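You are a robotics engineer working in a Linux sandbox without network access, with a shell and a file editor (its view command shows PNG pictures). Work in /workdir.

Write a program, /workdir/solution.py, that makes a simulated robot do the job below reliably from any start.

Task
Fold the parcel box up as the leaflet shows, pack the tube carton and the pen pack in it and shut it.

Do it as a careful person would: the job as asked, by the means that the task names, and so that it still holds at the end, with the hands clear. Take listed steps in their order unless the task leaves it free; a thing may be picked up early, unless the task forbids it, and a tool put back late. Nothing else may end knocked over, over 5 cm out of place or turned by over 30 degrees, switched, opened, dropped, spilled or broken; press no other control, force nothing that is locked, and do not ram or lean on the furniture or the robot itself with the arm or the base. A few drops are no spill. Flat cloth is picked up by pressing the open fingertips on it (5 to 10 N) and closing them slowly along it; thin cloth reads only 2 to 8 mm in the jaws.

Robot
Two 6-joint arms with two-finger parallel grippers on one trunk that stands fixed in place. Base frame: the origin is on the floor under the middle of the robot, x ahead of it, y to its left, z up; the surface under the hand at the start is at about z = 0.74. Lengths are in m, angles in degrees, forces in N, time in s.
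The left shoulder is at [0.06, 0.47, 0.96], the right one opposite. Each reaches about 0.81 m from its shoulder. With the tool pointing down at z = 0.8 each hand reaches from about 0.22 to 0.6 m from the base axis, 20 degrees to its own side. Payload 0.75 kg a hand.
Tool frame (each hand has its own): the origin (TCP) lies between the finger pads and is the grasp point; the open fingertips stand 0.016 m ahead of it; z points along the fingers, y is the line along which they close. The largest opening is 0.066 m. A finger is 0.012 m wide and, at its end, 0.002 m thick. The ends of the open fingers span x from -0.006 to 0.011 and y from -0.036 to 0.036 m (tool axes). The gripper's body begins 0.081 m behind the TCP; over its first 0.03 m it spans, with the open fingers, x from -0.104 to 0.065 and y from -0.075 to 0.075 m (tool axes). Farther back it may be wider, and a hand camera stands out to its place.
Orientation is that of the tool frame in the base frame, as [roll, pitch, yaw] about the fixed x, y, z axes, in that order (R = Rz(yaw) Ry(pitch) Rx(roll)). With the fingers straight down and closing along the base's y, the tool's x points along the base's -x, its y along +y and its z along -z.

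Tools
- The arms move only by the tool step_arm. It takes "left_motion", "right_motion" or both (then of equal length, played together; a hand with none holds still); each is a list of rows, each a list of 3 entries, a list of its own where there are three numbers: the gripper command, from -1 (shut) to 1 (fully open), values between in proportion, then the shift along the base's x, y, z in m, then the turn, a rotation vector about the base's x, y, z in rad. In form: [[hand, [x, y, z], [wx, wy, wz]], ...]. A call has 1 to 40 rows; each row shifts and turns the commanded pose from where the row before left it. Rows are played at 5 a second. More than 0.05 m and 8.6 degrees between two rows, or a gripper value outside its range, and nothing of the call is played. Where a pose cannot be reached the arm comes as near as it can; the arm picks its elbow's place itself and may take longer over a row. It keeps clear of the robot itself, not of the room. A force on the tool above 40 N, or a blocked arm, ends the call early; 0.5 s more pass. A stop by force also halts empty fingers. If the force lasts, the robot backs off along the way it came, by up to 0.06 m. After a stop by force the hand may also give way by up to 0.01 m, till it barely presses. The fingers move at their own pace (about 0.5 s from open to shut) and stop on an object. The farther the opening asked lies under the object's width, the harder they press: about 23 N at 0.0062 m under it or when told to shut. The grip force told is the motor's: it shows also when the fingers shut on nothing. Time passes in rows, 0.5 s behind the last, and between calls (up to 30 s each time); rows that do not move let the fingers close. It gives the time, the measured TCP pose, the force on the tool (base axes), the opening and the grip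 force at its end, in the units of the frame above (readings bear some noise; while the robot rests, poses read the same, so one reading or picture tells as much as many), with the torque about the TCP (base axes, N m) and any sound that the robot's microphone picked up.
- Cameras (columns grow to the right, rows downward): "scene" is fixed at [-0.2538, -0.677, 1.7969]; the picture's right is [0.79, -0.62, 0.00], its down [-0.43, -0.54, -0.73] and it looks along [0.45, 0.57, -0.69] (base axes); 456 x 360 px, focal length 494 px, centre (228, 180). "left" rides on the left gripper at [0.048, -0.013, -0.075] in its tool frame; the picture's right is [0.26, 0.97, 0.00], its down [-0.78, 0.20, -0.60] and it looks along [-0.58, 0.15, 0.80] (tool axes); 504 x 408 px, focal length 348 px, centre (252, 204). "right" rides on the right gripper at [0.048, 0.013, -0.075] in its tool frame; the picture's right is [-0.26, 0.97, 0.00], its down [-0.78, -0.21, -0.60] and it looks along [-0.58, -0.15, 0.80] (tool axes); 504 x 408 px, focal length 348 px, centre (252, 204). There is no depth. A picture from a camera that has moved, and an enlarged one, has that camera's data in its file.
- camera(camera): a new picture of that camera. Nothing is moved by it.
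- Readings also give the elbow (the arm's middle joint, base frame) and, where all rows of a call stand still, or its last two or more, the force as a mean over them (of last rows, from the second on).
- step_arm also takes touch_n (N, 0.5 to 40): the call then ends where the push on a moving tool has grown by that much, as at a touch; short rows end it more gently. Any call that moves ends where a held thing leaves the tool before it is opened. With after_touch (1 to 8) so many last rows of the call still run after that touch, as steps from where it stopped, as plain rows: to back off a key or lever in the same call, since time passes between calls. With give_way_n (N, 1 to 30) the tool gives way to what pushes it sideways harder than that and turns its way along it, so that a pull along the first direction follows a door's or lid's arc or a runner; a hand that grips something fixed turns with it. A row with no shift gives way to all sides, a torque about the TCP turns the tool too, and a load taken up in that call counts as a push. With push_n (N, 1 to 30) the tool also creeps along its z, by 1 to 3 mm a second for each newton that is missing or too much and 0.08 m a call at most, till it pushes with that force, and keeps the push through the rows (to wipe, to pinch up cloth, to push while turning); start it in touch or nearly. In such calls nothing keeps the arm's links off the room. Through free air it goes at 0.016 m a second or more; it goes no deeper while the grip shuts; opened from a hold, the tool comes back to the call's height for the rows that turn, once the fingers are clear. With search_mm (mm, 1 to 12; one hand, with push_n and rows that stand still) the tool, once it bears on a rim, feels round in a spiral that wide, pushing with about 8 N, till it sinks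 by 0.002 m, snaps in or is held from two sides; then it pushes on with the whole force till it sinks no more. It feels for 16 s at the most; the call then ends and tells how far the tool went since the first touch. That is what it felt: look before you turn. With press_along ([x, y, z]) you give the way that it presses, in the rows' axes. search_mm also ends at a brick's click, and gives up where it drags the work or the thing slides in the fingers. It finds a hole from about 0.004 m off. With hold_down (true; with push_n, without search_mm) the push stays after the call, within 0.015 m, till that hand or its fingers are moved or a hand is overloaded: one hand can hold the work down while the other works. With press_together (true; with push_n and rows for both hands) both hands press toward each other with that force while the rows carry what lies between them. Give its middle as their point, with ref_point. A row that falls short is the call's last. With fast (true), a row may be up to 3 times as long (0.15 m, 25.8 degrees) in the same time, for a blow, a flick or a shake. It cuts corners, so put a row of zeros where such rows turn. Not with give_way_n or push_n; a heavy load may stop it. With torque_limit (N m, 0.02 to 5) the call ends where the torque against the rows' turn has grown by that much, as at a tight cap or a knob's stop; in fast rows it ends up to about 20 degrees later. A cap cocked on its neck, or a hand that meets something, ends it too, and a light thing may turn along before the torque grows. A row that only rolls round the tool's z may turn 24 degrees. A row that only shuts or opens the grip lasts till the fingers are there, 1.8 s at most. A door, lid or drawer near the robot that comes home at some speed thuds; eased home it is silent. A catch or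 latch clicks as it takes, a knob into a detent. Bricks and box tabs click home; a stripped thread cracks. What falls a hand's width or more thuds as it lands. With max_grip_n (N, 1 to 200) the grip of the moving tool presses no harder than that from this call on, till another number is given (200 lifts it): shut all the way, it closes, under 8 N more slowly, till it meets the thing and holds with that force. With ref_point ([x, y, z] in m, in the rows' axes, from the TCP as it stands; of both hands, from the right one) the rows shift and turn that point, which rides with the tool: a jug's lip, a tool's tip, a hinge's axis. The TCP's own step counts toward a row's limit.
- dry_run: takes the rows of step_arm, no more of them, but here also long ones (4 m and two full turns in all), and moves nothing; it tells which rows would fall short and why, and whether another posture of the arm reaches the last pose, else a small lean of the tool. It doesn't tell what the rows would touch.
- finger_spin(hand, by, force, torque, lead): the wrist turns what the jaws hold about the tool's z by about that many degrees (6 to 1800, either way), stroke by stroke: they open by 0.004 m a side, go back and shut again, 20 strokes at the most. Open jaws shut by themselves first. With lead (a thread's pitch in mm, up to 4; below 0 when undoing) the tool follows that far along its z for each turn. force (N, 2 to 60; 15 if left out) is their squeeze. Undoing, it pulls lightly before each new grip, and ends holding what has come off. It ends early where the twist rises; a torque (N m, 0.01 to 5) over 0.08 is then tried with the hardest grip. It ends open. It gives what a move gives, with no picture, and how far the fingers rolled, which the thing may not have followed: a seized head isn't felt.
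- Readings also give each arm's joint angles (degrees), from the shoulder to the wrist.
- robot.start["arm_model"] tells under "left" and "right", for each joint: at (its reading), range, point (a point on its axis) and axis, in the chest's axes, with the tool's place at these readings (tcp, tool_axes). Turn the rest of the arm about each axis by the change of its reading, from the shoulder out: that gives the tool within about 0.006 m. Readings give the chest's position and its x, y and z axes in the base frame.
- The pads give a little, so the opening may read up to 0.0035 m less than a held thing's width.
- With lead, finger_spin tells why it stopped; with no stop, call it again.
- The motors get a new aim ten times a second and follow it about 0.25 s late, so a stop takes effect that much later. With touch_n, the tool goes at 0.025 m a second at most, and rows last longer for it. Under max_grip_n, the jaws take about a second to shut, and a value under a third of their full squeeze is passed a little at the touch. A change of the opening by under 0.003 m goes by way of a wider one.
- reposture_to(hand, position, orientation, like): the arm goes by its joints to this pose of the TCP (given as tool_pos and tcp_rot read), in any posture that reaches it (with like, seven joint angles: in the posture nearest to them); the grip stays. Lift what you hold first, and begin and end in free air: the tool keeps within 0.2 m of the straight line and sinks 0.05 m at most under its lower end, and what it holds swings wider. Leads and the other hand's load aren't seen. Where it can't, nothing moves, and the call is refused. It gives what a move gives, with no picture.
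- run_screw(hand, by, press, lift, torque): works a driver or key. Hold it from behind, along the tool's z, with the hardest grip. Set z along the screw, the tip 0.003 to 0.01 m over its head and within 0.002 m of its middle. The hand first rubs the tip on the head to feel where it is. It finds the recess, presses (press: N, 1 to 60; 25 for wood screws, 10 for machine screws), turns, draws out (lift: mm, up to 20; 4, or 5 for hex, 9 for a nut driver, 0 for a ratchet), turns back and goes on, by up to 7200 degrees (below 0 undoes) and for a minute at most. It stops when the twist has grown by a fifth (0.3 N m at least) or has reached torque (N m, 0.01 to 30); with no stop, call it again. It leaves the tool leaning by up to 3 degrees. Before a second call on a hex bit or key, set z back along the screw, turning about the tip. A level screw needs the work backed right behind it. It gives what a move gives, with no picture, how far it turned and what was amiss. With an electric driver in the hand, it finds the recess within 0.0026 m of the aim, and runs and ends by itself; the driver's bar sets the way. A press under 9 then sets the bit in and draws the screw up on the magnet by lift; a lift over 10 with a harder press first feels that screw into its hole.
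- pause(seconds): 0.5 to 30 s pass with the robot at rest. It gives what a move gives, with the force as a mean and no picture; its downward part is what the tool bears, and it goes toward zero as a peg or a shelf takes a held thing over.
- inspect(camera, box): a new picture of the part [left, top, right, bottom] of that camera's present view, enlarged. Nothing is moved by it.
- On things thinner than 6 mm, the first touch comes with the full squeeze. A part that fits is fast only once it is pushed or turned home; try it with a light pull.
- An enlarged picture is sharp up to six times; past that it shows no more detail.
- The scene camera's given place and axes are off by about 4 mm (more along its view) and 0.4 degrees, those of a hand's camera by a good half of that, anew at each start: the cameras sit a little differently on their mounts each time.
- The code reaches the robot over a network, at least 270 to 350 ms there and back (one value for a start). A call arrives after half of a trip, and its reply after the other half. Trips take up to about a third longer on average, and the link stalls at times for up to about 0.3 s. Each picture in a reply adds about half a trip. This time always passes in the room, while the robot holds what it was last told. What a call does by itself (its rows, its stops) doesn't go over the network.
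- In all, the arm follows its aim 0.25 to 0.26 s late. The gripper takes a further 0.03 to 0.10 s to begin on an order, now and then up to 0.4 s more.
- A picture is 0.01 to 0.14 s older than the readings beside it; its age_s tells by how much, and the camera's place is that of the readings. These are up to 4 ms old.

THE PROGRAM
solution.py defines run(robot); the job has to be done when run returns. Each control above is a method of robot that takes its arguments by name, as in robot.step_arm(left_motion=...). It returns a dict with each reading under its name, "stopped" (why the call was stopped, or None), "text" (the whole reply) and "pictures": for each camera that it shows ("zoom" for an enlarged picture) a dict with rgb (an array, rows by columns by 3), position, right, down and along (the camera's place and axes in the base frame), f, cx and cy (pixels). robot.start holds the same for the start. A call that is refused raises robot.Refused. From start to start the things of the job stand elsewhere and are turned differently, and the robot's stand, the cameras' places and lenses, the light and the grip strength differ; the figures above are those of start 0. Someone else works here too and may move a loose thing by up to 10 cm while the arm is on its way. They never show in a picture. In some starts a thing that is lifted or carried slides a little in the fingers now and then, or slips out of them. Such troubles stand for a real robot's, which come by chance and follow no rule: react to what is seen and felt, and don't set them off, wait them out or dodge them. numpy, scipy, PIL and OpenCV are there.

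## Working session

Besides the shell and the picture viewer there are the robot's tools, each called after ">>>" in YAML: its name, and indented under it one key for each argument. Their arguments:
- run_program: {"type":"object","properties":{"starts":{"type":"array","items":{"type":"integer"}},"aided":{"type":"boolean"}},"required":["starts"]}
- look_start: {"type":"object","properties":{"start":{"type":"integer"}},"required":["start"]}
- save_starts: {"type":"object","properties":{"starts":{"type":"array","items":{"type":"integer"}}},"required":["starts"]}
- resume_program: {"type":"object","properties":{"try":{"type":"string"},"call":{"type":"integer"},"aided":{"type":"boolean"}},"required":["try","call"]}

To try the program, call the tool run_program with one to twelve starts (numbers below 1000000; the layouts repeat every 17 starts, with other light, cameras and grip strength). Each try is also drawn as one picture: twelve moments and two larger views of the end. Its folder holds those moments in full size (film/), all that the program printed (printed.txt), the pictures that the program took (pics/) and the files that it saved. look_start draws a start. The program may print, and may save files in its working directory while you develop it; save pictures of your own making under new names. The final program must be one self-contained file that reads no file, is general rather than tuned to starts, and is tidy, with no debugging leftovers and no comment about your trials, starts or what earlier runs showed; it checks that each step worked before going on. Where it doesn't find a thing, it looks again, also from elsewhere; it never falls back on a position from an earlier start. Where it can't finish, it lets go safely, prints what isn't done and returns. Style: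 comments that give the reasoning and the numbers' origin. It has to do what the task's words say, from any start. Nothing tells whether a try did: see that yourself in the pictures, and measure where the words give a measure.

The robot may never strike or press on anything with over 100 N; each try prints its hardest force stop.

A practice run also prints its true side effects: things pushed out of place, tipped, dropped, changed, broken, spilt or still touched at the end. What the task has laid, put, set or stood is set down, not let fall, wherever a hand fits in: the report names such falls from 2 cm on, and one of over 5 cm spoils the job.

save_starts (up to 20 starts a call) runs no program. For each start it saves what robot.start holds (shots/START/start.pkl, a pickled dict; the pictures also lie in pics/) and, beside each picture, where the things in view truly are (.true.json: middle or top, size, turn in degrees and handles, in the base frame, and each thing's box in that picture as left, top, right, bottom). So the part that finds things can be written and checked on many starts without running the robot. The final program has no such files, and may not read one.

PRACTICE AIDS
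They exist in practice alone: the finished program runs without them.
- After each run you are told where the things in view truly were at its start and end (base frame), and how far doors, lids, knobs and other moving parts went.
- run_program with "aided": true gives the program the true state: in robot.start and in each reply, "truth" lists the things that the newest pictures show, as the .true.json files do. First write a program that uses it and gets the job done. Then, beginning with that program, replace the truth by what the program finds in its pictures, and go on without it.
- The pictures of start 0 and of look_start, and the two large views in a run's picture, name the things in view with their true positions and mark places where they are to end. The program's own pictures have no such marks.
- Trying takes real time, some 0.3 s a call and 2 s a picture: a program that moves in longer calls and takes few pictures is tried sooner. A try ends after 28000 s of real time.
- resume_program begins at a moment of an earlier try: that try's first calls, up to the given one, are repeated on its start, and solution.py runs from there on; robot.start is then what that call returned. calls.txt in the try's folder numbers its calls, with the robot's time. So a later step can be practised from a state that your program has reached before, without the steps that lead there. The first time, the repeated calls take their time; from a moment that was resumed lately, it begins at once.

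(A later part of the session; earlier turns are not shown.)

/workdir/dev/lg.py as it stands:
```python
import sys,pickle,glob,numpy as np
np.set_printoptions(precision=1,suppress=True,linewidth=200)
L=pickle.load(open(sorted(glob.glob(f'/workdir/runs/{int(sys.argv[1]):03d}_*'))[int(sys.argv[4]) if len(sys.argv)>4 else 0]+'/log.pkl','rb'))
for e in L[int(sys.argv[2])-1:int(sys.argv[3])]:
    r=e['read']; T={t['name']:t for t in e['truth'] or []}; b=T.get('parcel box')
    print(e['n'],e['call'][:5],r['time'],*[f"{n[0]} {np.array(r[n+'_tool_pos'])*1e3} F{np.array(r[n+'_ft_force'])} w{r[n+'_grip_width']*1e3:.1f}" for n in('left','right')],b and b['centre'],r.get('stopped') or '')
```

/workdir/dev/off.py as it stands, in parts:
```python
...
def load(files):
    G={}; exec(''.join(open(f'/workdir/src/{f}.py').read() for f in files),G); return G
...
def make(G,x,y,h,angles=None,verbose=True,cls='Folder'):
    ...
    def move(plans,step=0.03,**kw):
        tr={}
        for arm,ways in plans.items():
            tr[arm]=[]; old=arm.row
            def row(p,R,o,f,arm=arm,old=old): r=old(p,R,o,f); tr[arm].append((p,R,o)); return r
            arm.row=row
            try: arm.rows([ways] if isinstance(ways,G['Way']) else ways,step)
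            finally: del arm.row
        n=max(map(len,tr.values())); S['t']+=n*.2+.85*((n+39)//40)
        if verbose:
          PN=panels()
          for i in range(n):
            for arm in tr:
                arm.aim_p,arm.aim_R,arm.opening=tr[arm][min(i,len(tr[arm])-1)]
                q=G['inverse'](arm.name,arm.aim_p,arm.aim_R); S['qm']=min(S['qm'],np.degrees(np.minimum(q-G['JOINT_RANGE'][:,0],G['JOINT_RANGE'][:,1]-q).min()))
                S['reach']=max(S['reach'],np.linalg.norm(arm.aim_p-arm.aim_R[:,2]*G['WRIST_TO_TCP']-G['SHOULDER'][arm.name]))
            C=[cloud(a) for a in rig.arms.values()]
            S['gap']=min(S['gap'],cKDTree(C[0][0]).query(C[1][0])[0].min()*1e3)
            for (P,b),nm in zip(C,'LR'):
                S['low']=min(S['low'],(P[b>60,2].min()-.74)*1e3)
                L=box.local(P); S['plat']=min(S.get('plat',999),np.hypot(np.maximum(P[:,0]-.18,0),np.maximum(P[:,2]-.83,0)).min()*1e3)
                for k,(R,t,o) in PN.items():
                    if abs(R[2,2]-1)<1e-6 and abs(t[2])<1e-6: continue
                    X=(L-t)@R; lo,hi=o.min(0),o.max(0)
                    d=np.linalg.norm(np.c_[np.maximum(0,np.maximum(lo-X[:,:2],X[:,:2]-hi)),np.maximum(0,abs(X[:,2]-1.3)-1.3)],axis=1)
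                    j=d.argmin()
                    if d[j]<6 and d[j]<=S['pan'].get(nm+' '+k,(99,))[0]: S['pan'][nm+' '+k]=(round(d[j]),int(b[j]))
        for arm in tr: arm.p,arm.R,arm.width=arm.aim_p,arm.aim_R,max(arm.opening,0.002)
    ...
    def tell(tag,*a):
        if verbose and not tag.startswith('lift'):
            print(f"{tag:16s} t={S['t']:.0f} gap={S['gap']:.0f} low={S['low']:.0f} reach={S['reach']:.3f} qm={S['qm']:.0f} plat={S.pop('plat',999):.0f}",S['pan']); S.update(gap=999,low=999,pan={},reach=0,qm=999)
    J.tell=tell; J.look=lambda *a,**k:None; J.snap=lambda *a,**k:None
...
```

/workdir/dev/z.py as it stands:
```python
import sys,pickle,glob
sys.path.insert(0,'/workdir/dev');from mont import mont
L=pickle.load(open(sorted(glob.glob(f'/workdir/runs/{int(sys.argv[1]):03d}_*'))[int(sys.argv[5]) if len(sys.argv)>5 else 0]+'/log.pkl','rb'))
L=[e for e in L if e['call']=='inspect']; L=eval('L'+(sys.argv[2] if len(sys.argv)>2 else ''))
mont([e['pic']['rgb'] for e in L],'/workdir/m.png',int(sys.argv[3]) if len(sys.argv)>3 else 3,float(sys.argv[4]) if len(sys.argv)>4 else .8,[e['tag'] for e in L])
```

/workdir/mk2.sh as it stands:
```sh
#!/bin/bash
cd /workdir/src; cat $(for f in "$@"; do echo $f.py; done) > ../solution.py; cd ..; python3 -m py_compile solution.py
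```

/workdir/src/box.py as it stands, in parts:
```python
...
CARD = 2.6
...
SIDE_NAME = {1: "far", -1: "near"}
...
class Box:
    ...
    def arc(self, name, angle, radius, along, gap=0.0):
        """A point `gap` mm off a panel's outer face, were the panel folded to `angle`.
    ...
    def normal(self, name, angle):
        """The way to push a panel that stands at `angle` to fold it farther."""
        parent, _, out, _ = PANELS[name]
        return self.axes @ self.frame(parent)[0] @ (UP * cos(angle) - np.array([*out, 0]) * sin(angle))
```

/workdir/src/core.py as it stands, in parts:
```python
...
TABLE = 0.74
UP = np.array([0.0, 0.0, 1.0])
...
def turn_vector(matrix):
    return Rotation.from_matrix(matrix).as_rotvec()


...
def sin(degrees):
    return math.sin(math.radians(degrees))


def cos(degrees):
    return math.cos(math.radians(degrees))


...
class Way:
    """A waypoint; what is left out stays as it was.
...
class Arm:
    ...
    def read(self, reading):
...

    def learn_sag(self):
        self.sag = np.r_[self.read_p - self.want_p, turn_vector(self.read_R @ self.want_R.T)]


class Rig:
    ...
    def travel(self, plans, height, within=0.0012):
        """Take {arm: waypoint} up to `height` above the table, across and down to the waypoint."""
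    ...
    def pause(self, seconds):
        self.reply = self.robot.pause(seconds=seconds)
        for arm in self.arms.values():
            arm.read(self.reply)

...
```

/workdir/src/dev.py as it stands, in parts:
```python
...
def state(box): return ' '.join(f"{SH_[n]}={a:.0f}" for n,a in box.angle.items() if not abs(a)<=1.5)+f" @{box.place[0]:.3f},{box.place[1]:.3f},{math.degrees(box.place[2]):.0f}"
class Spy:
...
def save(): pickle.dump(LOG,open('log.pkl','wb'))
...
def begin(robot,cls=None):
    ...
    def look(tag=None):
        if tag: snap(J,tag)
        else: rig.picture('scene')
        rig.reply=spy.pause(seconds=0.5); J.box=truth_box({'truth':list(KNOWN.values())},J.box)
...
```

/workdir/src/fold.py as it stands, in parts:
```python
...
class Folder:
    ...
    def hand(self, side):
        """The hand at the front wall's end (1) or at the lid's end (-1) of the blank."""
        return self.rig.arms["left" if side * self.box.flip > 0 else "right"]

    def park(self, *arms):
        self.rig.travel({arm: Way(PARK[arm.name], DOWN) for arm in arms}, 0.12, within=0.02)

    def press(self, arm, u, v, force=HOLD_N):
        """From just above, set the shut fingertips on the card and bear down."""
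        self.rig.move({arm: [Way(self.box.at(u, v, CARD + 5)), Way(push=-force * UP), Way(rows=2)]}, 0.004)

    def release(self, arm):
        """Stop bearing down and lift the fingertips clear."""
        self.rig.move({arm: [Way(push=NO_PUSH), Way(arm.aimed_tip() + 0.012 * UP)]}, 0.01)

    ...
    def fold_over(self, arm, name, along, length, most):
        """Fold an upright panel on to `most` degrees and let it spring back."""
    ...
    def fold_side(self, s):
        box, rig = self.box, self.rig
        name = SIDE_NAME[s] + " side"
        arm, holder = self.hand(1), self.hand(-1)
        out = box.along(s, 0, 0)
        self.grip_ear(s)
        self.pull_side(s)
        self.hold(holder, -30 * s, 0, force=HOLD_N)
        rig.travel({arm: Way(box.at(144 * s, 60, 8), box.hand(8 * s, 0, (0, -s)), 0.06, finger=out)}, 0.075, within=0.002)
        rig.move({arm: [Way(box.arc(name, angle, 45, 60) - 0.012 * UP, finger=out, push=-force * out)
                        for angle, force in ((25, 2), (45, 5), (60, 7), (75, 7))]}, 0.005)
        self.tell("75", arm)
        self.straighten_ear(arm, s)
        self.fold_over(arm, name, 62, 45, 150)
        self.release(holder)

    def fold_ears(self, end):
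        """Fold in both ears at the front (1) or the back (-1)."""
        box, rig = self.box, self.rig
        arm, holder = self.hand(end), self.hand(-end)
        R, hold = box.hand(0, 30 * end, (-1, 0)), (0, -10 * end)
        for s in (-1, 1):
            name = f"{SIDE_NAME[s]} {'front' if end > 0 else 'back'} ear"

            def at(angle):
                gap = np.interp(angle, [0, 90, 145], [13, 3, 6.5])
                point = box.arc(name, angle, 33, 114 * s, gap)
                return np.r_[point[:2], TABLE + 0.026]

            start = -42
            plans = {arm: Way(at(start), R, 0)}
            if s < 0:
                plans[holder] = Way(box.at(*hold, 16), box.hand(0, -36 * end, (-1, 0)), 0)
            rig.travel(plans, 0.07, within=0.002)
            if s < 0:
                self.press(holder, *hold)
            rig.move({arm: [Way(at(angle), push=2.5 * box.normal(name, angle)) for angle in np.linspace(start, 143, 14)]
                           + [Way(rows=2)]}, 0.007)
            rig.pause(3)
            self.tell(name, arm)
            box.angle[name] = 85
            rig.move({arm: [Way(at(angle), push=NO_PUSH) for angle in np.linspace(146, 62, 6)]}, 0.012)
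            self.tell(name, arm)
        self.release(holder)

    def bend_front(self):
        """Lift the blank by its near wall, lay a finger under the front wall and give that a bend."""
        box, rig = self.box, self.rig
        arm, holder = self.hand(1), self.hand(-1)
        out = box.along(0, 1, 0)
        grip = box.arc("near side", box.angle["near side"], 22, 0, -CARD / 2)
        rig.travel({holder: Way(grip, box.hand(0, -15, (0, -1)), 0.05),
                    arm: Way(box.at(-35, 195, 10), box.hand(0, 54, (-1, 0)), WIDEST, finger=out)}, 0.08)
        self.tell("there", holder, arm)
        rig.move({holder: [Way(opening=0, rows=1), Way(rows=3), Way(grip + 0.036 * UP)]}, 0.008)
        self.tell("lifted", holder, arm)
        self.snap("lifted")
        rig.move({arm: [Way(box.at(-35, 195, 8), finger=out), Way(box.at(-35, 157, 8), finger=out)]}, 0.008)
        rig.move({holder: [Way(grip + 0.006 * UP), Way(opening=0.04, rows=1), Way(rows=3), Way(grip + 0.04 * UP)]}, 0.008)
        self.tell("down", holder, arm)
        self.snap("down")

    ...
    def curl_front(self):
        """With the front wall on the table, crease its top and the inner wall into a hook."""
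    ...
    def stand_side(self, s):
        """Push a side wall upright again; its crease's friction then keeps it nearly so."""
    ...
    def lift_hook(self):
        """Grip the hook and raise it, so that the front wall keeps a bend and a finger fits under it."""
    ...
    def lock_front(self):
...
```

>>> resume_program:
  try: "026_start1"
  call: 22
  aided: true

```text
start 1: the program crashed; ended at 311 s after 85 calls; force stops 1, the hardest at 41 N; side effects: post box is still touched; post box right front ear is still touched; picture: runs/048_start1/film.png
truly, at the start (base frame, m): parcel box middle [0.424, 0.027, 0.741], turned 172.0 degrees; tube carton middle [0.349, 0.321, 0.749], turned -64.0 degrees; parcel box inside top [0.424, 0.025, 0.743], turned 172.0 degrees; pen pack middle [0.441, -0.358, 0.749], turned 44.0 degrees; parcel box right front ear middle [0.326, 0.148, 0.741], turned to -0.0 degrees (shut 90.0, open 0.0); parcel box inner wall middle [0.445, 0.181, 0.741], turned to 0.0 degrees (shut 90.0, open 0.0); parcel box wall top middle [0.442, 0.156, 0.741], turned to -0.0 degrees (shut 90.0, open 0.0); parcel box front wall middle [0.438, 0.13, 0.741], turned to -0.0 degrees (shut 90.0, open 0.0); parcel box right lid wing middle [0.294, -0.164, 0.741], turned to 0.0 degrees (shut 90.0, open 0.0); parcel box lid middle [0.398, -0.175, 0.741], turned to 0.0 degrees (shut 90.0, open 0.0); parcel box back wall middle [0.411, -0.077, 0.741], turned to -0.0 degrees (shut 90.0, open 0.0); parcel box left front ear middle [0.552, 0.117, 0.741], turned to -0.0 degrees (shut 90.0, open 0.0); parcel box lid flap middle [0.385, -0.269, 0.741], turned to 0.0 degrees (shut 90.0, open 0.0); parcel box left lid wing middle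 [0.501, -0.191, 0.741], turned to 0.0 degrees (shut 90.0, open 0.0); parcel box left side middle [0.538, 0.012, 0.741], turned to 0.0 degrees (shut 90.0, open 0.0); parcel box left back ear middle [0.524, -0.091, 0.741], turned to 0.0 degrees (shut 90.0, open 0.0)
truly, at the end (base frame, m): parcel box middle [0.38, 0.064, 0.741], turned -178.0 degrees; tube carton middle [0.401, 0.518, 0.749], turned 1.0 degrees; parcel box inside top [0.381, 0.062, 0.743], turned -178.0 degrees; pen pack middle [0.441, -0.358, 0.749], turned 44.0 degrees; parcel box front wall middle [0.377, 0.168, 0.741], turned to -0.0 degrees (shut 90.0, open 0.0); parcel box back wall middle [0.384, -0.04, 0.742], turned to 0.1 degrees (shut 90.0, open 0.0); parcel box wall top middle [0.376, 0.194, 0.742], turned to 1.4 degrees (shut 90.0, open 0.0); parcel box inner wall middle [0.376, 0.219, 0.742], turned to -0.0 degrees (shut 90.0, open 0.0); parcel box right side middle [0.29, 0.061, 0.764], turned to 92.8 degrees (shut 90.0, open 0.0); parcel box left side middle [0.474, 0.067, 0.764], turned to 84.4 degrees (shut 90.0, open 0.0); parcel box left back ear middle [0.48, -0.037, 0.764], turned to -4.8 degrees (shut 90.0, open 0.0); parcel box left front ear middle [0.476, 0.173, 0.763], turned to -9.7 degrees (shut 90.0, open 0.0); parcel box lid middle [0.387, -0.139, 0.742], turned to -0.1 degrees (shut 90.0, open 0.0); parcel box left lid wing middle [0.491, -0.139, 0.742], turned to 0.0 degrees (shut 90.0, open 0.0); parcel box right lid wing middle [0.283, -0.146, 0.742], turned to 0.1 degrees (shut 90.0, open 0.0); parcel box lid flap middle [0.39, -0.234, 0.742], turned to 0.0 degrees (shut 90.0, open 0.0)
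truly, parts that move: parcel box right front ear turns from 90 (shut) to 0 (open) degrees: -0 at the start, -52.2 to 90.9 on the way, 43.3 at the end; parcel box inner wall turns from 90 (shut) to 0 (open) degrees: 0 at the start, 0 to 0 on the way, -0 at the end; parcel box wall top turns from 90 (shut) to 0 (open) degrees: -0 at the start, -0 to 1.4 on the way, 1.4 at the end; parcel box front wall turns from 90 (shut) to 0 (open) degrees: -0 at the start, -0 to -0 on the way, -0 at the end; parcel box right lid wing turns from 90 (shut) to 0 (open) degrees: 0 at the start, 0 to 0.1 on the way, 0.1 at the end; parcel box lid turns from 90 (shut) to 0 (open) degrees: 0 at the start, -0.2 to 0 on the way, -0.1 at the end; parcel box back wall turns from 90 (shut) to 0 (open) degrees: -0 at the start, -0 to 0.2 on the way, 0.1 at the end; parcel box left front ear turns from 90 (shut) to 0 (open) degrees: -0 at the start, -55.5 to 90.9 on the way, -9.7 at the end
d NS=90 NFE=-12 @0.363,0.069,89 l [-9.8 42.5  5.3] F[ 2.7 -1.8  1.5] w60.0
== 45 dragged NS=90 NFE=-12 NBE=-26 @0.363,0.069,89
52 pushed NS=90 NFE=-12 @0.364,0.071,89 l [107.1 113.5   5.6] F[-6.3 17.1  6.5] w47.1 r [ 45.4 -28.8   5.4] F[ -1.8 -11.3  27.3] w0.0
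53 prised FFE=52 NS=90 NFE=-12 @0.365,0.071,88 l [106.9  94.   52.4] F[1.1 5.8 4.3] w45.6
54 rest FFE=22 NS=90 NFE=-12 @0.365,0.071,88 l [103.3 125.8  10.5] F[-0.2 -0.2  1.9] w45.3
55 centred FFE=70 NS=90 NFE=-12 @0.365,0.071,88 l [102.8  77.1  43.1] F[-3.8  3.9 -0.2] w45.4
56 gripped FFE=91 NS=90 NFE=-12 @0.365,0.071,88 l [103.5  78.9  42.8] F[-2.7  1.3  4.3] w1.7
57 pulled FS=48 FFE=89 NS=90 NFE=-12 @0.361,0.072,-269 l [71.1 78.7 38.6] F[ 4.9 -1.3  0.9] w1.7 r [ 45.  -28.6   5.2] F[-4.5 -1.8 23.5] w0.0
58 let go FS=20 FFE=50 NS=90 NFE=-12 @0.362,0.073,-270 l [84.  82.9 74. ] F[ 2.1 -1.3 -1.9] w45.0
68 75 FS=74 FFE=49 NS=90 NFE=-12 @0.362,0.074,-270 l [72.8 52.8 36. ] F[ 7.6 -2.5 -1. ] w61.2
69 upright FS=93 FFE=49 NS=90 NFE=-12 @0.362,0.074,-270 l [67.2 54.2 32.8] F[ 9.8 -5.5  0.2] w48.8
70 straight FS=100 FFE=-56 NS=90 NFE=-12 @0.361,0.075,-269 l [99.  72.2 31.7] F[1.5 0.3 1. ] w47.9
71 straight FS=93 FFE=-10 NS=90 NFE=-12 @0.361,0.075,-269 l [68.  57.7 30. ] F[1.6 2.8 0.1] w48.6
73 over FS=142 FFE=-20 FBE=-17 NS=90 NFE=-12 @0.361,0.076,-269 l [54.5 53.4 23.2] F[ 6.  -3.9  6.1] w25.5
74 up FS=84 FFE=-10 FBE=-5 NS=90 NFE=-12 @0.361,0.076,-269 l [95.5 53.  71.3] F[-0.2 -0.9 -2.2] w24.9
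== 79 far FS=84 FFE=-10 FBE=-5 NS=90 NFE=-12 NBE=-26 @0.360,0.076,-269
Traceback (most recent call last):
  File "solution.py", line 843, in run
    J.fold_ears(1); J.fold_ears(-1); see('ears')
    ~~~~~~~~~~~^^^
  File "solution.py", line 611, in fold_ears
    rig.move({arm: [Way(at(angle), push=2.5 * box.normal(name, angle)) for angle in np.linspace(start, 143, 14)]
    ~~~~~~~~^^^^^^^^^^^^^^^^^^^^^^^^^^^^^^^^^^^^^^^^^^^^^^^^^^^^^^^^^^^^^^^^^^^^^^^^^^^^^^^^^^^^^^^^^^^^^^^^^^^^
  File "solution.py", line 281, in move
    raise Trouble(why)
<run_path>.Trouble: stopped in row 21 (left hand): the force on the tool passed its limit at 41 N (the readings are from after the stop); the commanded pose is now the measured one
```

```bash
cd /workdir; head -16 runs/048_start1/printed.txt | cut -c1-200; python3 dev/lg.py 48 80 85 | cut -c1-260; ls runs/048_start1/film
```

```text
9 pushed  @0.410,0.071,85 l [-107.6  113.5    5.7] F[-3.7 14.7  2.2] w47.2 r [-55.7 -26.4   5.5] F[ -2.1 -12.3  24.6] w0.0
10 prised NFE=52 @0.411,0.071,85 l [-108.6   92.9   52.1] F[-0.6  5.4  4.3] w46.0
11 rest NFE=23 @0.411,0.071,85 l [-110.1  126.    11.3] F[0.7 0.1 1.6] w45.3
12 centred NFE=67 @0.411,0.071,85 l [-109.5   79.5   42.5] F[-1.8  2.3  1. ] w45.1
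13 gripped NFE=89 @0.411,0.071,85 l [-108.7   80.    42.2] F[ 0.2 -1.7 -0.2] w2.1
14 pulled NS=52 NFE=91 @0.411,0.071,85 l [-69.3  79.1  40.5] F[-10.9   4.    8.3] w2.0 r [-56.1 -26.4   5.4] F[ 0.4 -3.9 22.1] w0.0
15 let go NS=24 NFE=50 @0.411,0.071,85 l [-80.3  85.3  72. ] F[-0.6  0.7 -1.9] w45.5
23 75 NS=76 NFE=50 @0.412,0.072,85 l [-70.5  59.5  37.7] F[-6.3  1.9 -1.1] w61.0
24 upright NS=91 NFE=50 @0.412,0.072,85 l [-67.5  59.7  34.7] F[-7.9  0.4  2.5] w48.5
25 straight NS=93 NFE=-37 @0.412,0.072,85 l [-97.2  84.3  34.7] F[-1.  -4.4 -2.5] w48.1
26 straight NS=99 NFE=-5 @0.412,0.072,85 l [-63.   66.1  34.7] F[-5.9  1.8  0.2] w48.2
28 over NS=152 NFE=-52 NBE=-51 @0.412,0.072,85 l [-48.5  64.5  19.6] F[-3.9  3.6  9.4] w25.9
29 up NS=91 NFE=-12 NBE=-26 @0.412,0.072,85 l [-92.4  60.5  72.4] F[ 0.2 -0.2 -2.2] w25.2
== 34 near NS=90 NFE=-12 NBE=-26 @0.412,0.071,85
39 on NS=90 NFE=-12 @0.412,0.071,85 l [-2.7 41.6  5. ] F[-4.9  3.4 19.1] w59.7
40 dragged NS=90 NFE=-12 @0.363,0.069,89 l [-9.8 42.5  5.3] F[ 2.7 -1.8  1.5] w60.0
80 step_ 299.1 l [235.6 181.4 777.7] F[-0.4  0.7  0.8] w0.0 r [360.   53.4 760. ] F[-2.2 -1.2  0.7] w0.0 [0.36, 0.076, 0.741] 
81 step_ 300.3 l [238.3 172.8 782. ] F[-0.4  0.3  0.3] w0.0 r [366.1  51.1 762.9] F[-1.2  0.2 -1.3] w0.0 [0.36, 0.076, 0.741] 
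82 step_ 301.5 l [237.4 175.  780.2] F[0.2 0.3 1.4] w0.0 r [366.3  54.3 765.5] F[ 0.6  0.8 -2.1] w0.0 [0.36, 0.076, 0.741] 
83 step_ 302.7 l [237.2 175.2 780. ] F[-0.6  1.3  1. ] w0.0 r [363.2  52.7 765.8] F[ 2.7  4.  -1.9] w0.0 [0.36, 0.076, 0.741] 
84 step_ 305.6 l [237.1 175.5 779.5] F[ 0.9 -0.5  1.1] w0.0 r [362.9  53.5 757.6] F[-4.7 -7.8 25.1] w0.0 [0.36, 0.076, 0.741] 
85 step_ 310.6 l [306.  173.3 782. ] F[ 1.1 -1.2 -0.1] w0.0 r [382.5  42.3 757.8] F[-0.6  0.5  2.3] w0.0 [0.38, 0.064, 0.741] stopped in row 21 (left hand): the force on the tool passed its limit at 41 N (the readings are from after the stop); the commanded po
00_53s.png
01_63s.png
02_88s.png
03_102s.png
04_119s.png
05_156s.png
06_168s.png
07_195s.png
08_219s.png
09_243s.png
10_291s.png
11_311s.png
```

View /workdir/runs/048_start1/film.png

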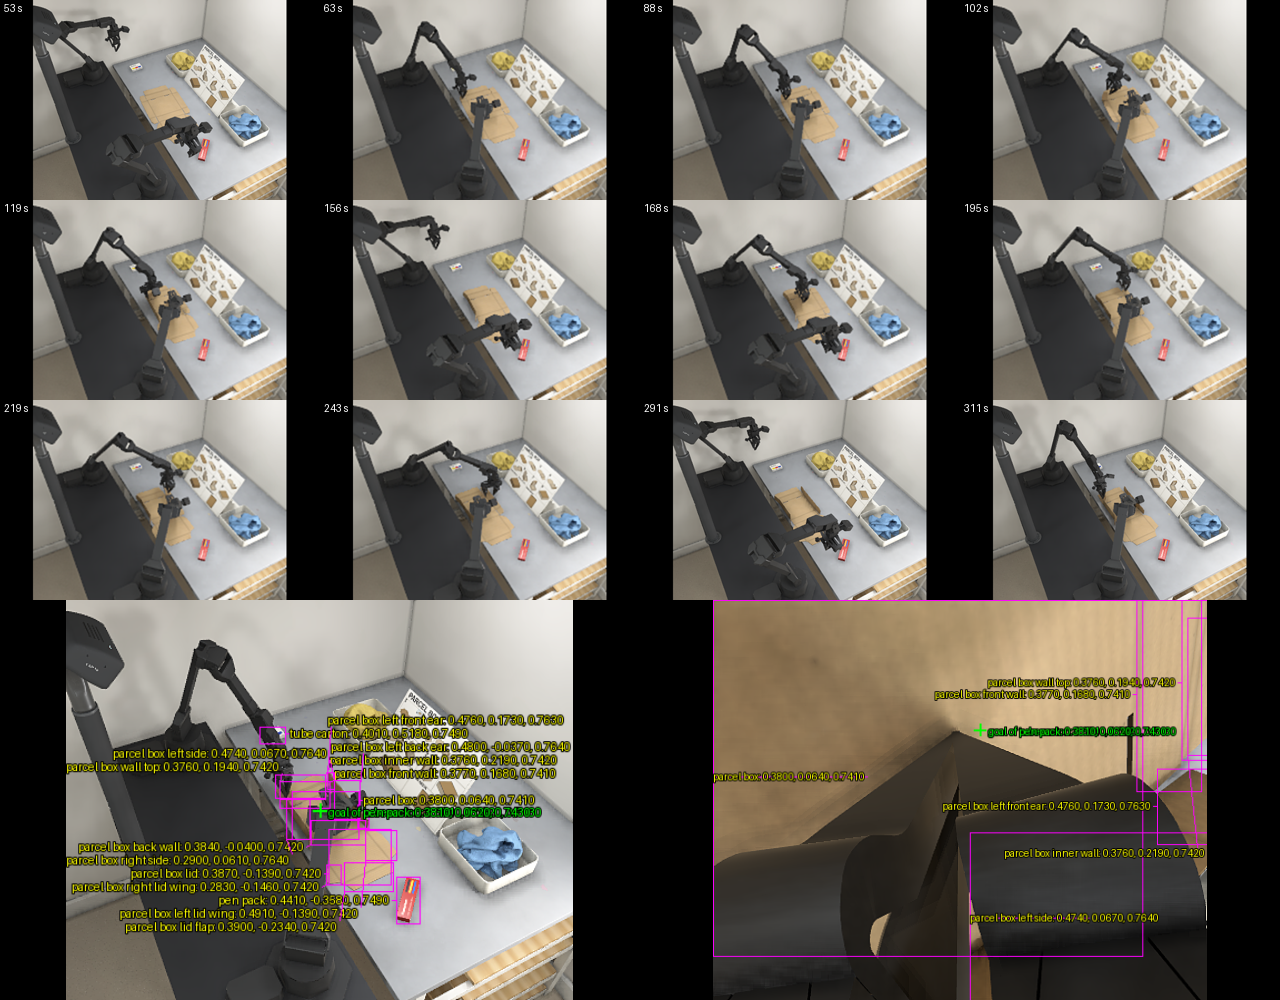

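```bash
cd /workdir
cat > dev/fr.py <<'E'
import sys,pickle,glob,numpy as np
sys.path.insert(0,'dev');from off import load
from scipy.spatial.transform import Rotation as Ro
G=load(['core']); np.set_printoptions(precision=2,suppress=True,linewidth=200)
rows={'left':[],'right':[]}
for r in sys.argv[1:]:
  for d in glob.glob(f'runs/{int(r):03d}_*'):
    L=pickle.load(open(d+'/log.pkl','rb')); prev={}
    for e in L:
        if e['call']!='step_arm' or 'cmd' not in e or e['read'].get('stopped'): continue
        for n in rows:
            p,R,drag,push=e['cmd'][n]; rd=e['read']
            moved=n not in prev or np.linalg.norm(prev[n]-p)>1e-6; prev[n]=p
            F=np.array(rd[n+'_ft_force'])
            if not moved or push.any() or np.linalg.norm(F)>7: continue
            qc=G['inverse'](n,p,R); qm=G['inverse'](n,np.array(rd[n+'_tool_pos']),Ro.from_euler('xyz',rd[n+'_tcp_rot'],degrees=True).as_matrix())
            if qc is None or qm is None: continue
            J=G['forward'](n,qm,True); rows[n].append(np.r_[np.degrees(qm-qc),drag,qm,J[2],F])
for n,A in rows.items():
    A=np.array(A); print(n,len(A))
    for j in range(6):
        e,d,jz=A[:,j],A[:,6+j],A[:,18+j]; k=abs(d)>.99
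        X=np.c_[np.ones(len(e)),jz,-d,-d*abs(jz)][k] if j in(1,2,3,4) else np.c_[np.ones(len(e)),-d][k]
        c=np.linalg.lstsq(X,e[k],rcond=None)[0]; print(j,'coef',c,'res',np.std(e[k]-X@c).round(2),'raw',np.std(e[k]+np.degrees(G['DEAD_BAND'][j])*d[k]).round(2),'jz',jz.min().round(2),jz.max().round(2))
pickle.dump(rows,open('/tmp/fr.pkl','wb'))
E
python3 dev/fr.py 48
```

```text
left 33
0 coef [-0.07  0.18] res 0.19 raw 0.19 jz -0.0 -0.0
1 coef [-0.73 -3.93  0.36  0.86] res 0.35 raw 0.59 jz -0.54 -0.19
2 coef [ 1.39  4.92  1.22 -3.71] res 0.68 raw 0.71 jz -0.3 -0.18
3 coef [ 0.16  6.08  0.14 -0.38] res 0.5 raw 0.52 jz -0.04 0.05
4 coef [ 0.01 -0.1   0.18  3.13] res 0.52 raw 0.53 jz -0.03 0.07
5 coef [-0.26  0.21] res 0.52 raw 0.53 jz -0.0 0.0
right 25
0 coef [0.4  0.15] res 0.3 raw 0.3 jz 0.0 0.0
1 coef [-1.   -3.21  0.7   0.32] res 0.23 raw 0.57 jz -0.65 -0.19
2 coef [0.19 0.52 0.23 0.16] res 0.37 raw 0.41 jz -0.36 -0.29
3 coef [ -2.    12.25   2.12 -30.12] res 0.56 raw 0.75 jz 0.0 0.07
4 coef [-0.48 -5.48  0.02  7.93] res 0.29 raw 0.39 jz -0.04 0.01
5 coef [1.05 0.32] res 0.75 raw 0.75 jz -0.0 0.0
```

```bash
cd /workdir; python3 - <<'E'
s=open('src/fold.py').read()
old=s[s.index("    def fold_ears"):s.index("    def bend_front")]
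new='''    def fold_ears(self, end):
        """Fold in both ears at the front (1) or the back (-1)."""
        box, rig = self.box, self.rig
        arm, holder = self.hand(end), self.hand(-end)
        hold, radius = (0, -10 * end), 44 if end > 0 else 39
        for s in (-1, 1):
            name = f"{SIDE_NAME[s]} {'front' if end > 0 else 'back'} ear"

            def at(angle, force=0.0):
                point = box.arc(name, angle, radius, 110 * s, np.interp(angle, [0, 90, 145], [5, 2, 5.5]))
                R = box.hand(20 * s * cos(max(angle, 0)), end * (14 + 16 * sin(max(angle, 0))), (-1, 0))
                return Way(np.r_[point[:2], TABLE + 0.018], R, 0, force * box.normal(name, angle))

            plans = {arm: at(-45)}
            if s < 0:
                plans[holder] = Way(box.at(*hold, 16), box.hand(0, -36 * end, (-1, 0)), 0)
            rig.travel(plans, 0.07, within=0.002)
            if s < 0:
                self.press(holder, *hold)
            rig.move({arm: [at(angle, 2) for angle in np.linspace(-30, 143, 14)] + [Way(rows=2)]}, 0.008)
            rig.pause(3)
            self.tell(name, arm)
            box.angle[name] = 85
            rig.move({arm: [at(angle) for angle in np.linspace(143, 62, 6)]}, 0.014)
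            self.tell(name, arm)
        self.release(holder)

'''
s=s.replace(old,new).replace('self.fold_over(arm, name, 62, 45, 150)','self.fold_over(arm, name, 62, 45, 147)')
open('src/fold.py','w').write(s)
s=open('src/core.py').read()
s=s.replace('''    def learn_sag(self):
        self.sag = np.r_[self.read_p - self.want_p, turn_vector(self.read_R @ self.want_R.T)]''','''    def learn_sag(self):
        # Only most of the error is taken up: joints that reverse overshoot a little.
        sag = np.r_[self.read_p - self.want_p, turn_vector(self.read_R @ self.want_R.T)]
        self.sag += 0.75 * (sag - self.sag)''')
open('src/core.py','w').write(s)
E
cat > dev/t.py <<'E'
import sys;sys.path.insert(0,'dev')
from off import *
G=load(['core','box','fold'])
J=make(G,.36,.076,90,{'near side':88,'far side':85})
J.fold_ears(1); J.fold_ears(-1)
E
python3 dev/t.py
cat > src/x1.py <<'E'
def run(robot):
    J=begin(robot); rig=J.rig; arms=list(rig.arms.values())
    def see(tag): J.park(*arms); J.look(); print('==',rig.robot.n,tag,state(J.box))
    try:
        J.look(); J.box.angle.update({'near side':90,'far side':84})
        J.fold_ears(1); J.fold_ears(-1); see('ears')
        J.drag(.362,.03,math.pi/2); see('dragged')
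        J.bend_front(); J.look(); J.box.angle.update({'front':0,'top':0,'inner':0}); J.curl_front()
        J.hold(J.hand(-1),0,-5); J.stand_side(1); J.lift_hook(); J.release(J.hand(-1)); J.look(); print('==',rig.robot.n,state(J.box))
        J.hold(J.hand(-1),0,-5); J.lock_front()
    finally: save()
E
./mk2.sh core box fold dev x1
```

```text
Traceback (most recent call last):
  File "/workdir/dev/t.py", line 5, in <module>
    J.fold_ears(1); J.fold_ears(-1)
    ~~~~~~~~~~~^^^
  File "<string>", line 612, in fold_ears
  File "/workdir/dev/off.py", line 39, in move
    try: arm.rows([ways] if isinstance(ways,G['Way']) else ways,step)
         ~~~~~~~~^^^^^^^^^^^^^^^^^^^^^^^^^^^^^^^^^^^^^^^^^^^^^^^^^^^^
  File "<string>", line 218, in rows
  File "/workdir/dev/off.py", line 37, in row
    def row(p,R,o,f,arm=arm,old=old): r=old(p,R,o,f); tr[arm].append((p,R,o)); return r
                                        ~~~^^^^^^^^^
  File "<string>", line 179, in row
Trouble: the left hand cannot reach [0.27  0.203 0.772]
```

```bash
cd /workdir; python3 - <<'E'
s=open('src/fold.py').read()
old=s[s.index("    def fold_ears"):s.index("    def bend_front")]
new='''    def fold_ears(self, end):
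        """Grip each ear at the front (1) or the back (-1), turn it in past square and let it spring back."""
        box, rig = self.box, self.rig
        arm, holder = self.hand(end), self.hand(-end)
        hold, radius = (0, -40 * end), 39 if end > 0 else 34
        for s in (-1, 1):
            name = f"{SIDE_NAME[s]} {'front' if end > 0 else 'back'} ear"
            box.angle[SIDE_NAME[s] + " side"] = 86

            def at(angle, opening=None, force=0.0):
                R = box.hand(0, 6 * end, (-sin(angle), s * end * cos(angle)))
                return Way(box.arc(name, angle, radius, 113 * s, -CARD / 2), R, opening, force * box.normal(name, angle))

            plans = {arm: at(-10, 0.05)}
            if s < 0:
                plans[holder] = Way(box.at(*hold, 16), box.hand(0, -40 * end, (-1, 0)), 0)
            rig.travel(plans, 0.07, within=0.002)
            if s < 0:
                self.press(holder, *hold)
            rig.move({arm: [Way(opening=0, rows=1), Way(rows=2)]
                           + [at(angle, force=2) for angle in np.linspace(0, 143, 12)] + [Way(rows=2)]}, 0.008)
            rig.pause(3)
            self.tell(name, arm)
            box.angle[name] = 85
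            rig.move({arm: [at(angle) for angle in np.linspace(130, 85, 4)]
                           + [Way(opening=0.03, rows=1), Way(rows=2), Way(at(85).point + 0.045 * UP)]}, 0.014)
            self.tell(name, arm)
        self.release(holder)

'''
s=s.replace(old,new)
open('src/fold.py','w').write(s)
s=open('dev/off.py').read()
s=s.replace("                S['reach']=max(","                S['q4']=min(S.get('q4',999),np.degrees(q[4]))\n                S['reach']=max(")
s=s.replace("""qm={S['qm']:.0f} plat""","""qm={S['qm']:.0f} q4={S.pop('q4',999):.0f} plat""")
open('dev/off.py','w').write(s)
E
python3 dev/t.py; sed -i 's/.36,.076/.36,.04/' dev/t.py; python3 dev/t.py
```

```text
near front ear   t=22 gap=14 low=29 reach=0.477 qm=21 q4=27 plat=21 {'L near front ear': (0, 16)}
near front ear   t=26 gap=18 low=29 reach=0.398 qm=40 q4=37 plat=48 {'L near front ear': (0, 0)}
far front ear    t=44 gap=31 low=29 reach=0.492 qm=27 q4=45 plat=94 {'L far front ear': (0, 16)}
far front ear    t=48 gap=31 low=29 reach=0.489 qm=27 q4=47 plat=114 {'L far front ear': (0, 0)}
near back ear    t=72 gap=17 low=29 reach=0.524 qm=11 q4=27 plat=22 {'R near back ear': (0, 16), 'R near side': (4, 24)}
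near back ear    t=77 gap=21 low=29 reach=0.523 qm=21 q4=53 plat=45 {'R near side': (5, 24), 'R near back ear': (0, 0)}
near front ear   t=22 gap=14 low=29 reach=0.449 qm=21 q4=27 plat=21 {'L near front ear': (0, 16)}
near front ear   t=26 gap=18 low=29 reach=0.427 qm=36 q4=40 plat=48 {'L near front ear': (0, 0)}
far front ear    t=44 gap=31 low=29 reach=0.516 qm=23 q4=47 plat=94 {'L far front ear': (0, 16)}
far front ear    t=49 gap=31 low=29 reach=0.513 qm=23 q4=51 plat=114 {'L far front ear': (0, 0)}
near back ear    t=73 gap=17 low=29 reach=0.492 qm=14 q4=27 plat=22 {'R near back ear': (0, 16), 'R near side': (4, 24)}
near back ear    t=77 gap=21 low=29 reach=0.491 qm=27 q4=48 plat=45 {'R near side': (5, 24), 'R near back ear': (0, 0)}
far back ear     t=95 gap=36 low=29 reach=0.573 qm=10 q4=55 plat=91 {'R far back ear': (0, 16), 'R far side': (4, 24)}
far back ear     t=100 gap=36 low=29 reach=0.571 qm=11 q4=61 plat=114 {'R far side': (5, 24), 'R far back ear': (0, 0)}Traceback (most recent call last):
  File "/workdir/dev/t.py", line 5, in <module>
    J.fold_ears(1); J.fold_ears(-1)
                    ~~~~~~~~~~~^^^^
  File "<string>", line 612, in fold_ears
  File "/workdir/dev/off.py", line 39, in move
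    try: arm.rows([ways] if isinstance(ways,G['Way']) else ways,step)
         ~~~~~~~~^^^^^^^^^^^^^^^^^^^^^^^^^^^^^^^^^^^^^^^^^^^^^^^^^^^^
  File "<string>", line 218, in rows
  File "/workdir/dev/off.py", line 37, in row
    def row(p,R,o,f,arm=arm,old=old): r=old(p,R,o,f); tr[arm].append((p,R,o)); return r
                                        ~~~^^^^^^^^^
  File "<string>", line 179, in row
Trouble: the right hand cannot reach [0.431 0.021 0.78 ]
```

```bash
cd /workdir; sed -i 's/hold, radius = (0, -40 \* end)/hold, radius = (0, -50 * end)/' src/fold.py; cat > src/x1.py <<'E'
def run(robot):
    J=begin(robot); rig=J.rig; arms=list(rig.arms.values())
    def see(tag): J.park(*arms); J.look(); print('==',rig.robot.n,tag,state(J.box))
    try:
        J.look(); J.box.angle.update({'near side':90,'far side':84})
        J.drag(.362,.035,math.pi/2); see('dragged')
        J.fold_ears(1); J.fold_ears(-1); see('ears')
        J.bend_front(); J.look(); J.box.angle.update({'front':0,'top':0,'inner':0}); J.curl_front()
        J.hold(J.hand(-1),0,-5); J.lift_hook(); J.release(J.hand(-1)); J.look(); print('==',rig.robot.n,state(J.box))
        J.hold(J.hand(-1),0,-5); J.lock_front()
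    finally: save()
E
./mk2.sh core box fold dev x1; sed -n '99,103p' runs/048_start1/calls.txt
```

```text
99 290.3 s step_arm
100 290.7 s camera
101 292.2 s pause
102 299.1 s step_arm
103 300.3 s step_arm
```

>>> resume_program:
  try: "048_start1"
  call: 101
  aided: true

```text
start 1: the program crashed; ended at 564 s after 99 calls; force stops 1, the hardest at 44 N; side effects: post box inner is still touched; picture: runs/049_start1/film.png
truly, at the start (base frame, m): parcel box middle [0.424, 0.027, 0.741], turned 172.0 degrees; tube carton middle [0.349, 0.321, 0.749], turned -64.0 degrees; parcel box inside top [0.424, 0.025, 0.743], turned 172.0 degrees; pen pack middle [0.441, -0.358, 0.749], turned 44.0 degrees; parcel box right front ear middle [0.326, 0.148, 0.741], turned to -0.0 degrees (shut 90.0, open 0.0); parcel box inner wall middle [0.445, 0.181, 0.741], turned to 0.0 degrees (shut 90.0, open 0.0); parcel box wall top middle [0.442, 0.156, 0.741], turned to -0.0 degrees (shut 90.0, open 0.0); parcel box front wall middle [0.438, 0.13, 0.741], turned to -0.0 degrees (shut 90.0, open 0.0); parcel box right lid wing middle [0.294, -0.164, 0.741], turned to 0.0 degrees (shut 90.0, open 0.0); parcel box lid middle [0.398, -0.175, 0.741], turned to 0.0 degrees (shut 90.0, open 0.0); parcel box back wall middle [0.411, -0.077, 0.741], turned to -0.0 degrees (shut 90.0, open 0.0); parcel box left front ear middle [0.552, 0.117, 0.741], turned to -0.0 degrees (shut 90.0, open 0.0); parcel box lid flap middle [0.385, -0.269, 0.741], turned to 0.0 degrees (shut 90.0, open 0.0); parcel box left lid wing middle [0.501, -0.191, 0.741], turned to 0.0 degrees (shut 90.0, open 0.0); parcel box left side middle [0.538, 0.012, 0.741], turned to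 0.0 degrees (shut 90.0, open 0.0); parcel box left back ear middle [0.524, -0.091, 0.741], turned to 0.0 degrees (shut 90.0, open 0.0)
truly, at the end (base frame, m): parcel box middle [0.379, 0.036, 0.741], turned -178.0 degrees; tube carton middle [0.401, 0.518, 0.749], turned 1.0 degrees; parcel box inside top [0.379, 0.034, 0.743], turned -178.0 degrees; pen pack middle [0.441, -0.358, 0.749], turned 44.0 degrees; parcel box inner wall middle [0.377, 0.09, 0.785], turned to 5.6 degrees (shut 90.0, open 0.0); parcel box wall top middle [0.376, 0.115, 0.787], turned to 90.2 degrees (shut 90.0, open 0.0); parcel box front wall middle [0.376, 0.118, 0.764], turned to 88.4 degrees (shut 90.0, open 0.0); parcel box right front ear middle [0.314, 0.113, 0.763], turned to 89.6 degrees (shut 90.0, open 0.0); parcel box left front ear middle [0.44, 0.115, 0.764], turned to 91.8 degrees (shut 90.0, open 0.0); parcel box back wall middle [0.382, -0.068, 0.742], turned to 0.0 degrees (shut 90.0, open 0.0); parcel box right back ear middle [0.316, -0.047, 0.763], turned to 82.4 degrees (shut 90.0, open 0.0); parcel box right side middle [0.288, 0.033, 0.764], turned to 91.4 degrees (shut 90.0, open 0.0); parcel box left side middle [0.471, 0.039, 0.764], turned to 89.0 degrees (shut 90.0, open 0.0); parcel box lid middle [0.385, -0.167, 0.742], turned to -0.0 degrees (shut 90.0, open 0.0); parcel box right lid wing middle [0.281, -0.173, 0.742], turned to 0.1 degrees (shut 90.0, open 0.0); parcel box left lid wing middle [0.489, -0.167, 0.742], turned to 0.2 degrees (shut 90.0, open 0.0)
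truly, parts that move: parcel box right front ear turns from 90 (shut) to 0 (open) degrees: -0 at the start, -52.2 to 142.6 on the way, 89.6 at the end; parcel box inner wall turns from 90 (shut) to 0 (open) degrees: 0 at the start, -1.6 to 17.7 on the way, 5.6 at the end; parcel box wall top turns from 90 (shut) to 0 (open) degrees: -0 at the start, -0 to 104.2 on the way, 90.2 at the end; parcel box front wall turns from 90 (shut) to 0 (open) degrees: -0 at the start, -0.1 to 93.5 on the way, 88.4 at the end; parcel box right lid wing turns from 90 (shut) to 0 (open) degrees: 0 at the start, 0 to 0.1 on the way, 0.1 at the end; parcel box lid turns from 90 (shut) to 0 (open) degrees: 0 at the start, -0.2 to 1.1 on the way, -0 at the end; parcel box back wall turns from 90 (shut) to 0 (open) degrees: -0 at the start, -0.4 to 1.1 on the way, 0 at the end; parcel box left front ear turns from 90 (shut) to 0 (open) degrees: -0 at the start, -55.5 to 143.2 on the way, 91.8 at the end
  2.8  4.3] w0.0 r [  0.3 115.1   6.3] F[-4.  -5.8 21.5] w0.0
66 rest WT=54 FS=85 FFE=82 FBE=81 NS=nan NFE=nan NBE=82 @0.375,0.042,-268 l [ -0.6 184.9  27.5] F[ 1.3 -0.7 -2.9] w0.0
75 gripped FW=39 WT=54 FS=85 FFE=82 FBE=81 NS=nan NFE=nan NBE=82 @0.374,0.041,-268 l [  0.5 116.6  57.7] F[-4.3  5.7 -2.2] w1.7
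76 let go FW=16 WT=54 FS=85 FFE=82 FBE=81 NS=nan NFE=nan NBE=82 @0.374,0.041,-268 l [ -1.4 142.5  86.1] F[-0.3 -0.3 -1.8] w31.5
== 79 FW=16 WT=54 FS=85 FFE=82 FBE=81 NS=86 NFE=82 NBE=82 @0.374,0.042,-268
87 raised FW=88 WT=53 FS=83 FFE=92 FBE=81 NS=85 NFE=90 NBE=82 @0.375,0.042,-268 l [-0.8 64.6 64.3] F[ 0.6  5.4 -2.3] w66.2 r [ 1.9 -5.5  5.4] F[-3.9 -5.4 19.7] w0.0
88 roll 42 FW=89 WT=52 FS=83 FFE=94 FBE=81 NS=85 NFE=92 NBE=82 @0.375,0.041,-268 l [-4.4 71.1 66.5] F[ 1.9 -0.7 -1.6] w37.8
89 roll 60 FW=92 WT=56 FS=83 FFE=102 FBE=81 NS=84 NFE=106 NBE=82 @0.375,0.041,-268 l [-4.6 64.6 65.7] F[-4.8  8.6  6.4] w41.3
90 roll 80 FW=93 WT=64 FS=83 FFE=116 FBE=81 NS=84 NFE=126 NBE=82 @0.375,0.041,-268 l [-3.8 60.3 60.7] F[-9.2 11.6 22.9] w40.9
91 roll 100 FW=93 WT=70 FS=82 FFE=117 FBE=81 NS=84 NFE=128 NBE=82 @0.375,0.041,-268 l [-2.9 58.3 55.8] F[-8.3  7.5 29.6] w41.0
94 roll 112 FW=94 WT=66 IW=13 FS=82 FFE=117 FBE=81 NS=82 NFE=125 NBE=82 @0.377,0.040,-268 l [-3.7 58.9 53.7] F[-8.9  8.9 30.5] w37.1
95 roll 125 FW=93 WT=66 IW=18 FS=84 FFE=117 FBE=81 NS=83 NFE=121 NBE=82 @0.377,0.040,-268 l [-3.2 57.4 53. ] F[-10.4  11.1  33.8] w33.8
96 roll 140 FW=92 WT=80 IW=10 FS=88 FFE=118 FBE=81 NS=88 NFE=120 NBE=82 @0.377,0.039,-268 l [-2.7 56.8 51. ] F[-6.8  5.  26.7] w28.4
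98 roll 155 FW=92 WT=91 FS=91 FFE=118 FBE=81 NS=91 NFE=120 NBE=82 @0.378,0.038,-268 l [-2.6 60.  49.2] F[-6.5  6.7 33.3] w20.8
Traceback (most recent call last):
  File "solution.py", line 846, in run
    J.hold(J.hand(-1),0,-5); J.lock_front()
                             ~~~~~~~~~~~~^^
  File "solution.py", line 732, in lock_front
    rig.move({arm: claw(front, roll, lean, squeeze)}, 0.003)
    ~~~~~~~~^^^^^^^^^^^^^^^^^^^^^^^^^^^^^^^^^^^^^^^^^^^^^^^^
  File "solution.py", line 283, in move
    raise Trouble(why)
<run_path>.Trouble: stopped in row 2 (left hand): the force on the tool passed its limit at 44 N (the readings are from after the stop); the commanded pose is now the measured one
```

```bash
cd /workdir; head -24 runs/049_start1/printed.txt | cut -c1-220; python3 dev/z.py 49 "[-2:]" 2 1.3
```

```text
7 on FS=84 FFE=-10 FBE=-5 NS=90 NFE=-12 @0.360,0.076,-269 l [ 0.8 39.   5.2] F[-0.9  0.3 16.2] w59.5
8 dragged FS=84 FFE=-10 FBE=-5 NS=90 NFE=-12 @0.367,0.042,-269 l [ 0.7 36.9  5.4] F[-2.1  5.7 16.6] w59.3
== 12 dragged FS=84 FFE=-10 FBE=-5 NS=90 NFE=-12 @0.367,0.042,-269
19 near front ear FS=84 FFE=-10 FBE=-5 NS=88 NFE=143 @0.367,0.042,-269 l [-66.8  45.5  23.8] F[2.1 0.2 0. ] w2.2
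20 near front ear FS=84 FFE=-10 FBE=-5 NS=91 NFE=82 @0.365,0.043,-268 l [-46.5  84.3  69.1] F[-0.5 -0.5 -2.6] w29.5
26 far front ear FS=86 FFE=143 FBE=-5 NS=91 NFE=82 @0.365,0.043,-268 l [71.5 46.9 24.9] F[-4.2  4.2 -1.3] w2.6
27 far front ear FS=85 FFE=82 FBE=-5 NS=91 NFE=82 @0.365,0.043,-269 l [57.9 81.  72.6] F[ 0.1 -0.2 -1.5] w30.3
34 near back ear FS=85 FFE=82 FBE=-5 NS=88 NFE=82 @0.366,0.042,-269 r [-74. -47.  24.] F[2.7 0.5 0.3] w2.2
35 near back ear FS=85 FFE=82 FBE=-5 NS=91 NFE=82 NBE=nan @0.366,0.042,-269 r [-57.7 -80.8  65.6] F[ 0.   0.2 -1.4] w29.7
39 far back ear FS=87 FFE=82 FBE=141 NS=91 NFE=82 NBE=nan @0.367,0.042,-268 r [ 62.8 -41.7  23.8] F[-1.9  2.  -1.3] w2.5
40 far back ear FS=85 FFE=82 FBE=81 NS=91 NFE=82 NBE=nan @0.367,0.042,-268 r [ 60.8 -82.6  65.9] F[-0.1  0.4 -2.3] w30.2
== 45 ears FS=85 FFE=82 FBE=81 NS=91 NFE=82 NBE=85 @0.367,0.042,-268
49 there FS=85 FFE=82 FBE=81 NS=91 NFE=82 NBE=83 @0.367,0.042,-268 r [-90.1  -1.   23.2] F[ 0.9  2.3 -2.4] w50.5 l [-34.5 175.2  36.6] F[-1.3  0.8  1.2] w66.1
50 lifted FS=85 FFE=82 FBE=81 NS=81 NFE=82 NBE=83 @0.372,0.043,-268 r [-94.4  -1.9  56.5] F[ 0.   1.2 -3. ] w1.8 l [-39.4 174.1  36.6] F[-0.8 -0.9  1.1] w66.1
54 down FW=2 FS=85 FFE=82 FBE=81 NS=86 NFE=82 NBE=82 @0.374,0.043,-268 r [-96.8  -0.7  62. ] F[ 0.5  0.5 -1.7] w39.6 l [-41.4 138.   32.4] F[-1.8  0.7  0.7] w66.1
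61 held WT=9 IW=8 FS=85 FFE=82 FBE=81 NS=nan NFE=nan NBE=82 @0.374,0.042,-268 r [  1.1 114.8   6.3] F[-2.3 -5.5 21.1] w0.0 l [-40.2 138.6  31.7] F[-0.8  1.  -0.3] w66.1
62 roll 75 WT=60 IW=12 FS=85 FFE=82 FBE=81 NS=nan NFE=nan NBE=82 @0.375,0.042,-268 l [-36.7 119.7  61.7] F[ 0.2  4.8 -4.9] w66.1
64 rest WT=28 FS=85 FFE=82 FBE=81 NS=nan NFE=nan NBE=82 @0.375,0.042,-268 l [ -1.9 196.2  15.9] F[-0.2  1.3 -2.5] w0.0
65 roll 110 WT=104 IW=10 FS=85 FFE=82 FBE=81 NS=nan NFE=nan NBE=82 @0.375,0.042,-268 l [ -1.  115.3  36.8] F[-0.   2.8  4.3] w0.0 r [  0.3 115.1   6.3] F[-4.  -5.8 21.5] w0.0
66 rest WT=54 FS=85 FFE=82 FBE=81 NS=nan NFE=nan NBE=82 @0.375,0.042,-268 l [ -0.6 184.9  27.5] F[ 1.3 -0.7 -2.9] w0.0
75 gripped FW=39 WT=54 FS=85 FFE=82 FBE=81 NS=nan NFE=nan NBE=82 @0.374,0.041,-268 l [  0.5 116.6  57.7] F[-4.3  5.7 -2.2] w1.7
76 let go FW=16 WT=54 FS=85 FFE=82 FBE=81 NS=nan NFE=nan NBE=82 @0.374,0.041,-268 l [ -1.4 142.5  86.1] F[-0.3 -0.3 -1.8] w31.5
== 79 FW=16 WT=54 FS=85 FFE=82 FBE=81 NS=86 NFE=82 NBE=82 @0.374,0.042,-268
87 raised FW=88 WT=53 FS=83 FFE=92 FBE=81 NS=85 NFE=90 NBE=82 @0.375,0.042,-268 l [-0.8 64.6 64.3] F[ 0.6  5.4 -2.3] w66.2 r [ 1.9 -5.5  5.4] F[-3.9 -5.4 19.7] w0.0
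```

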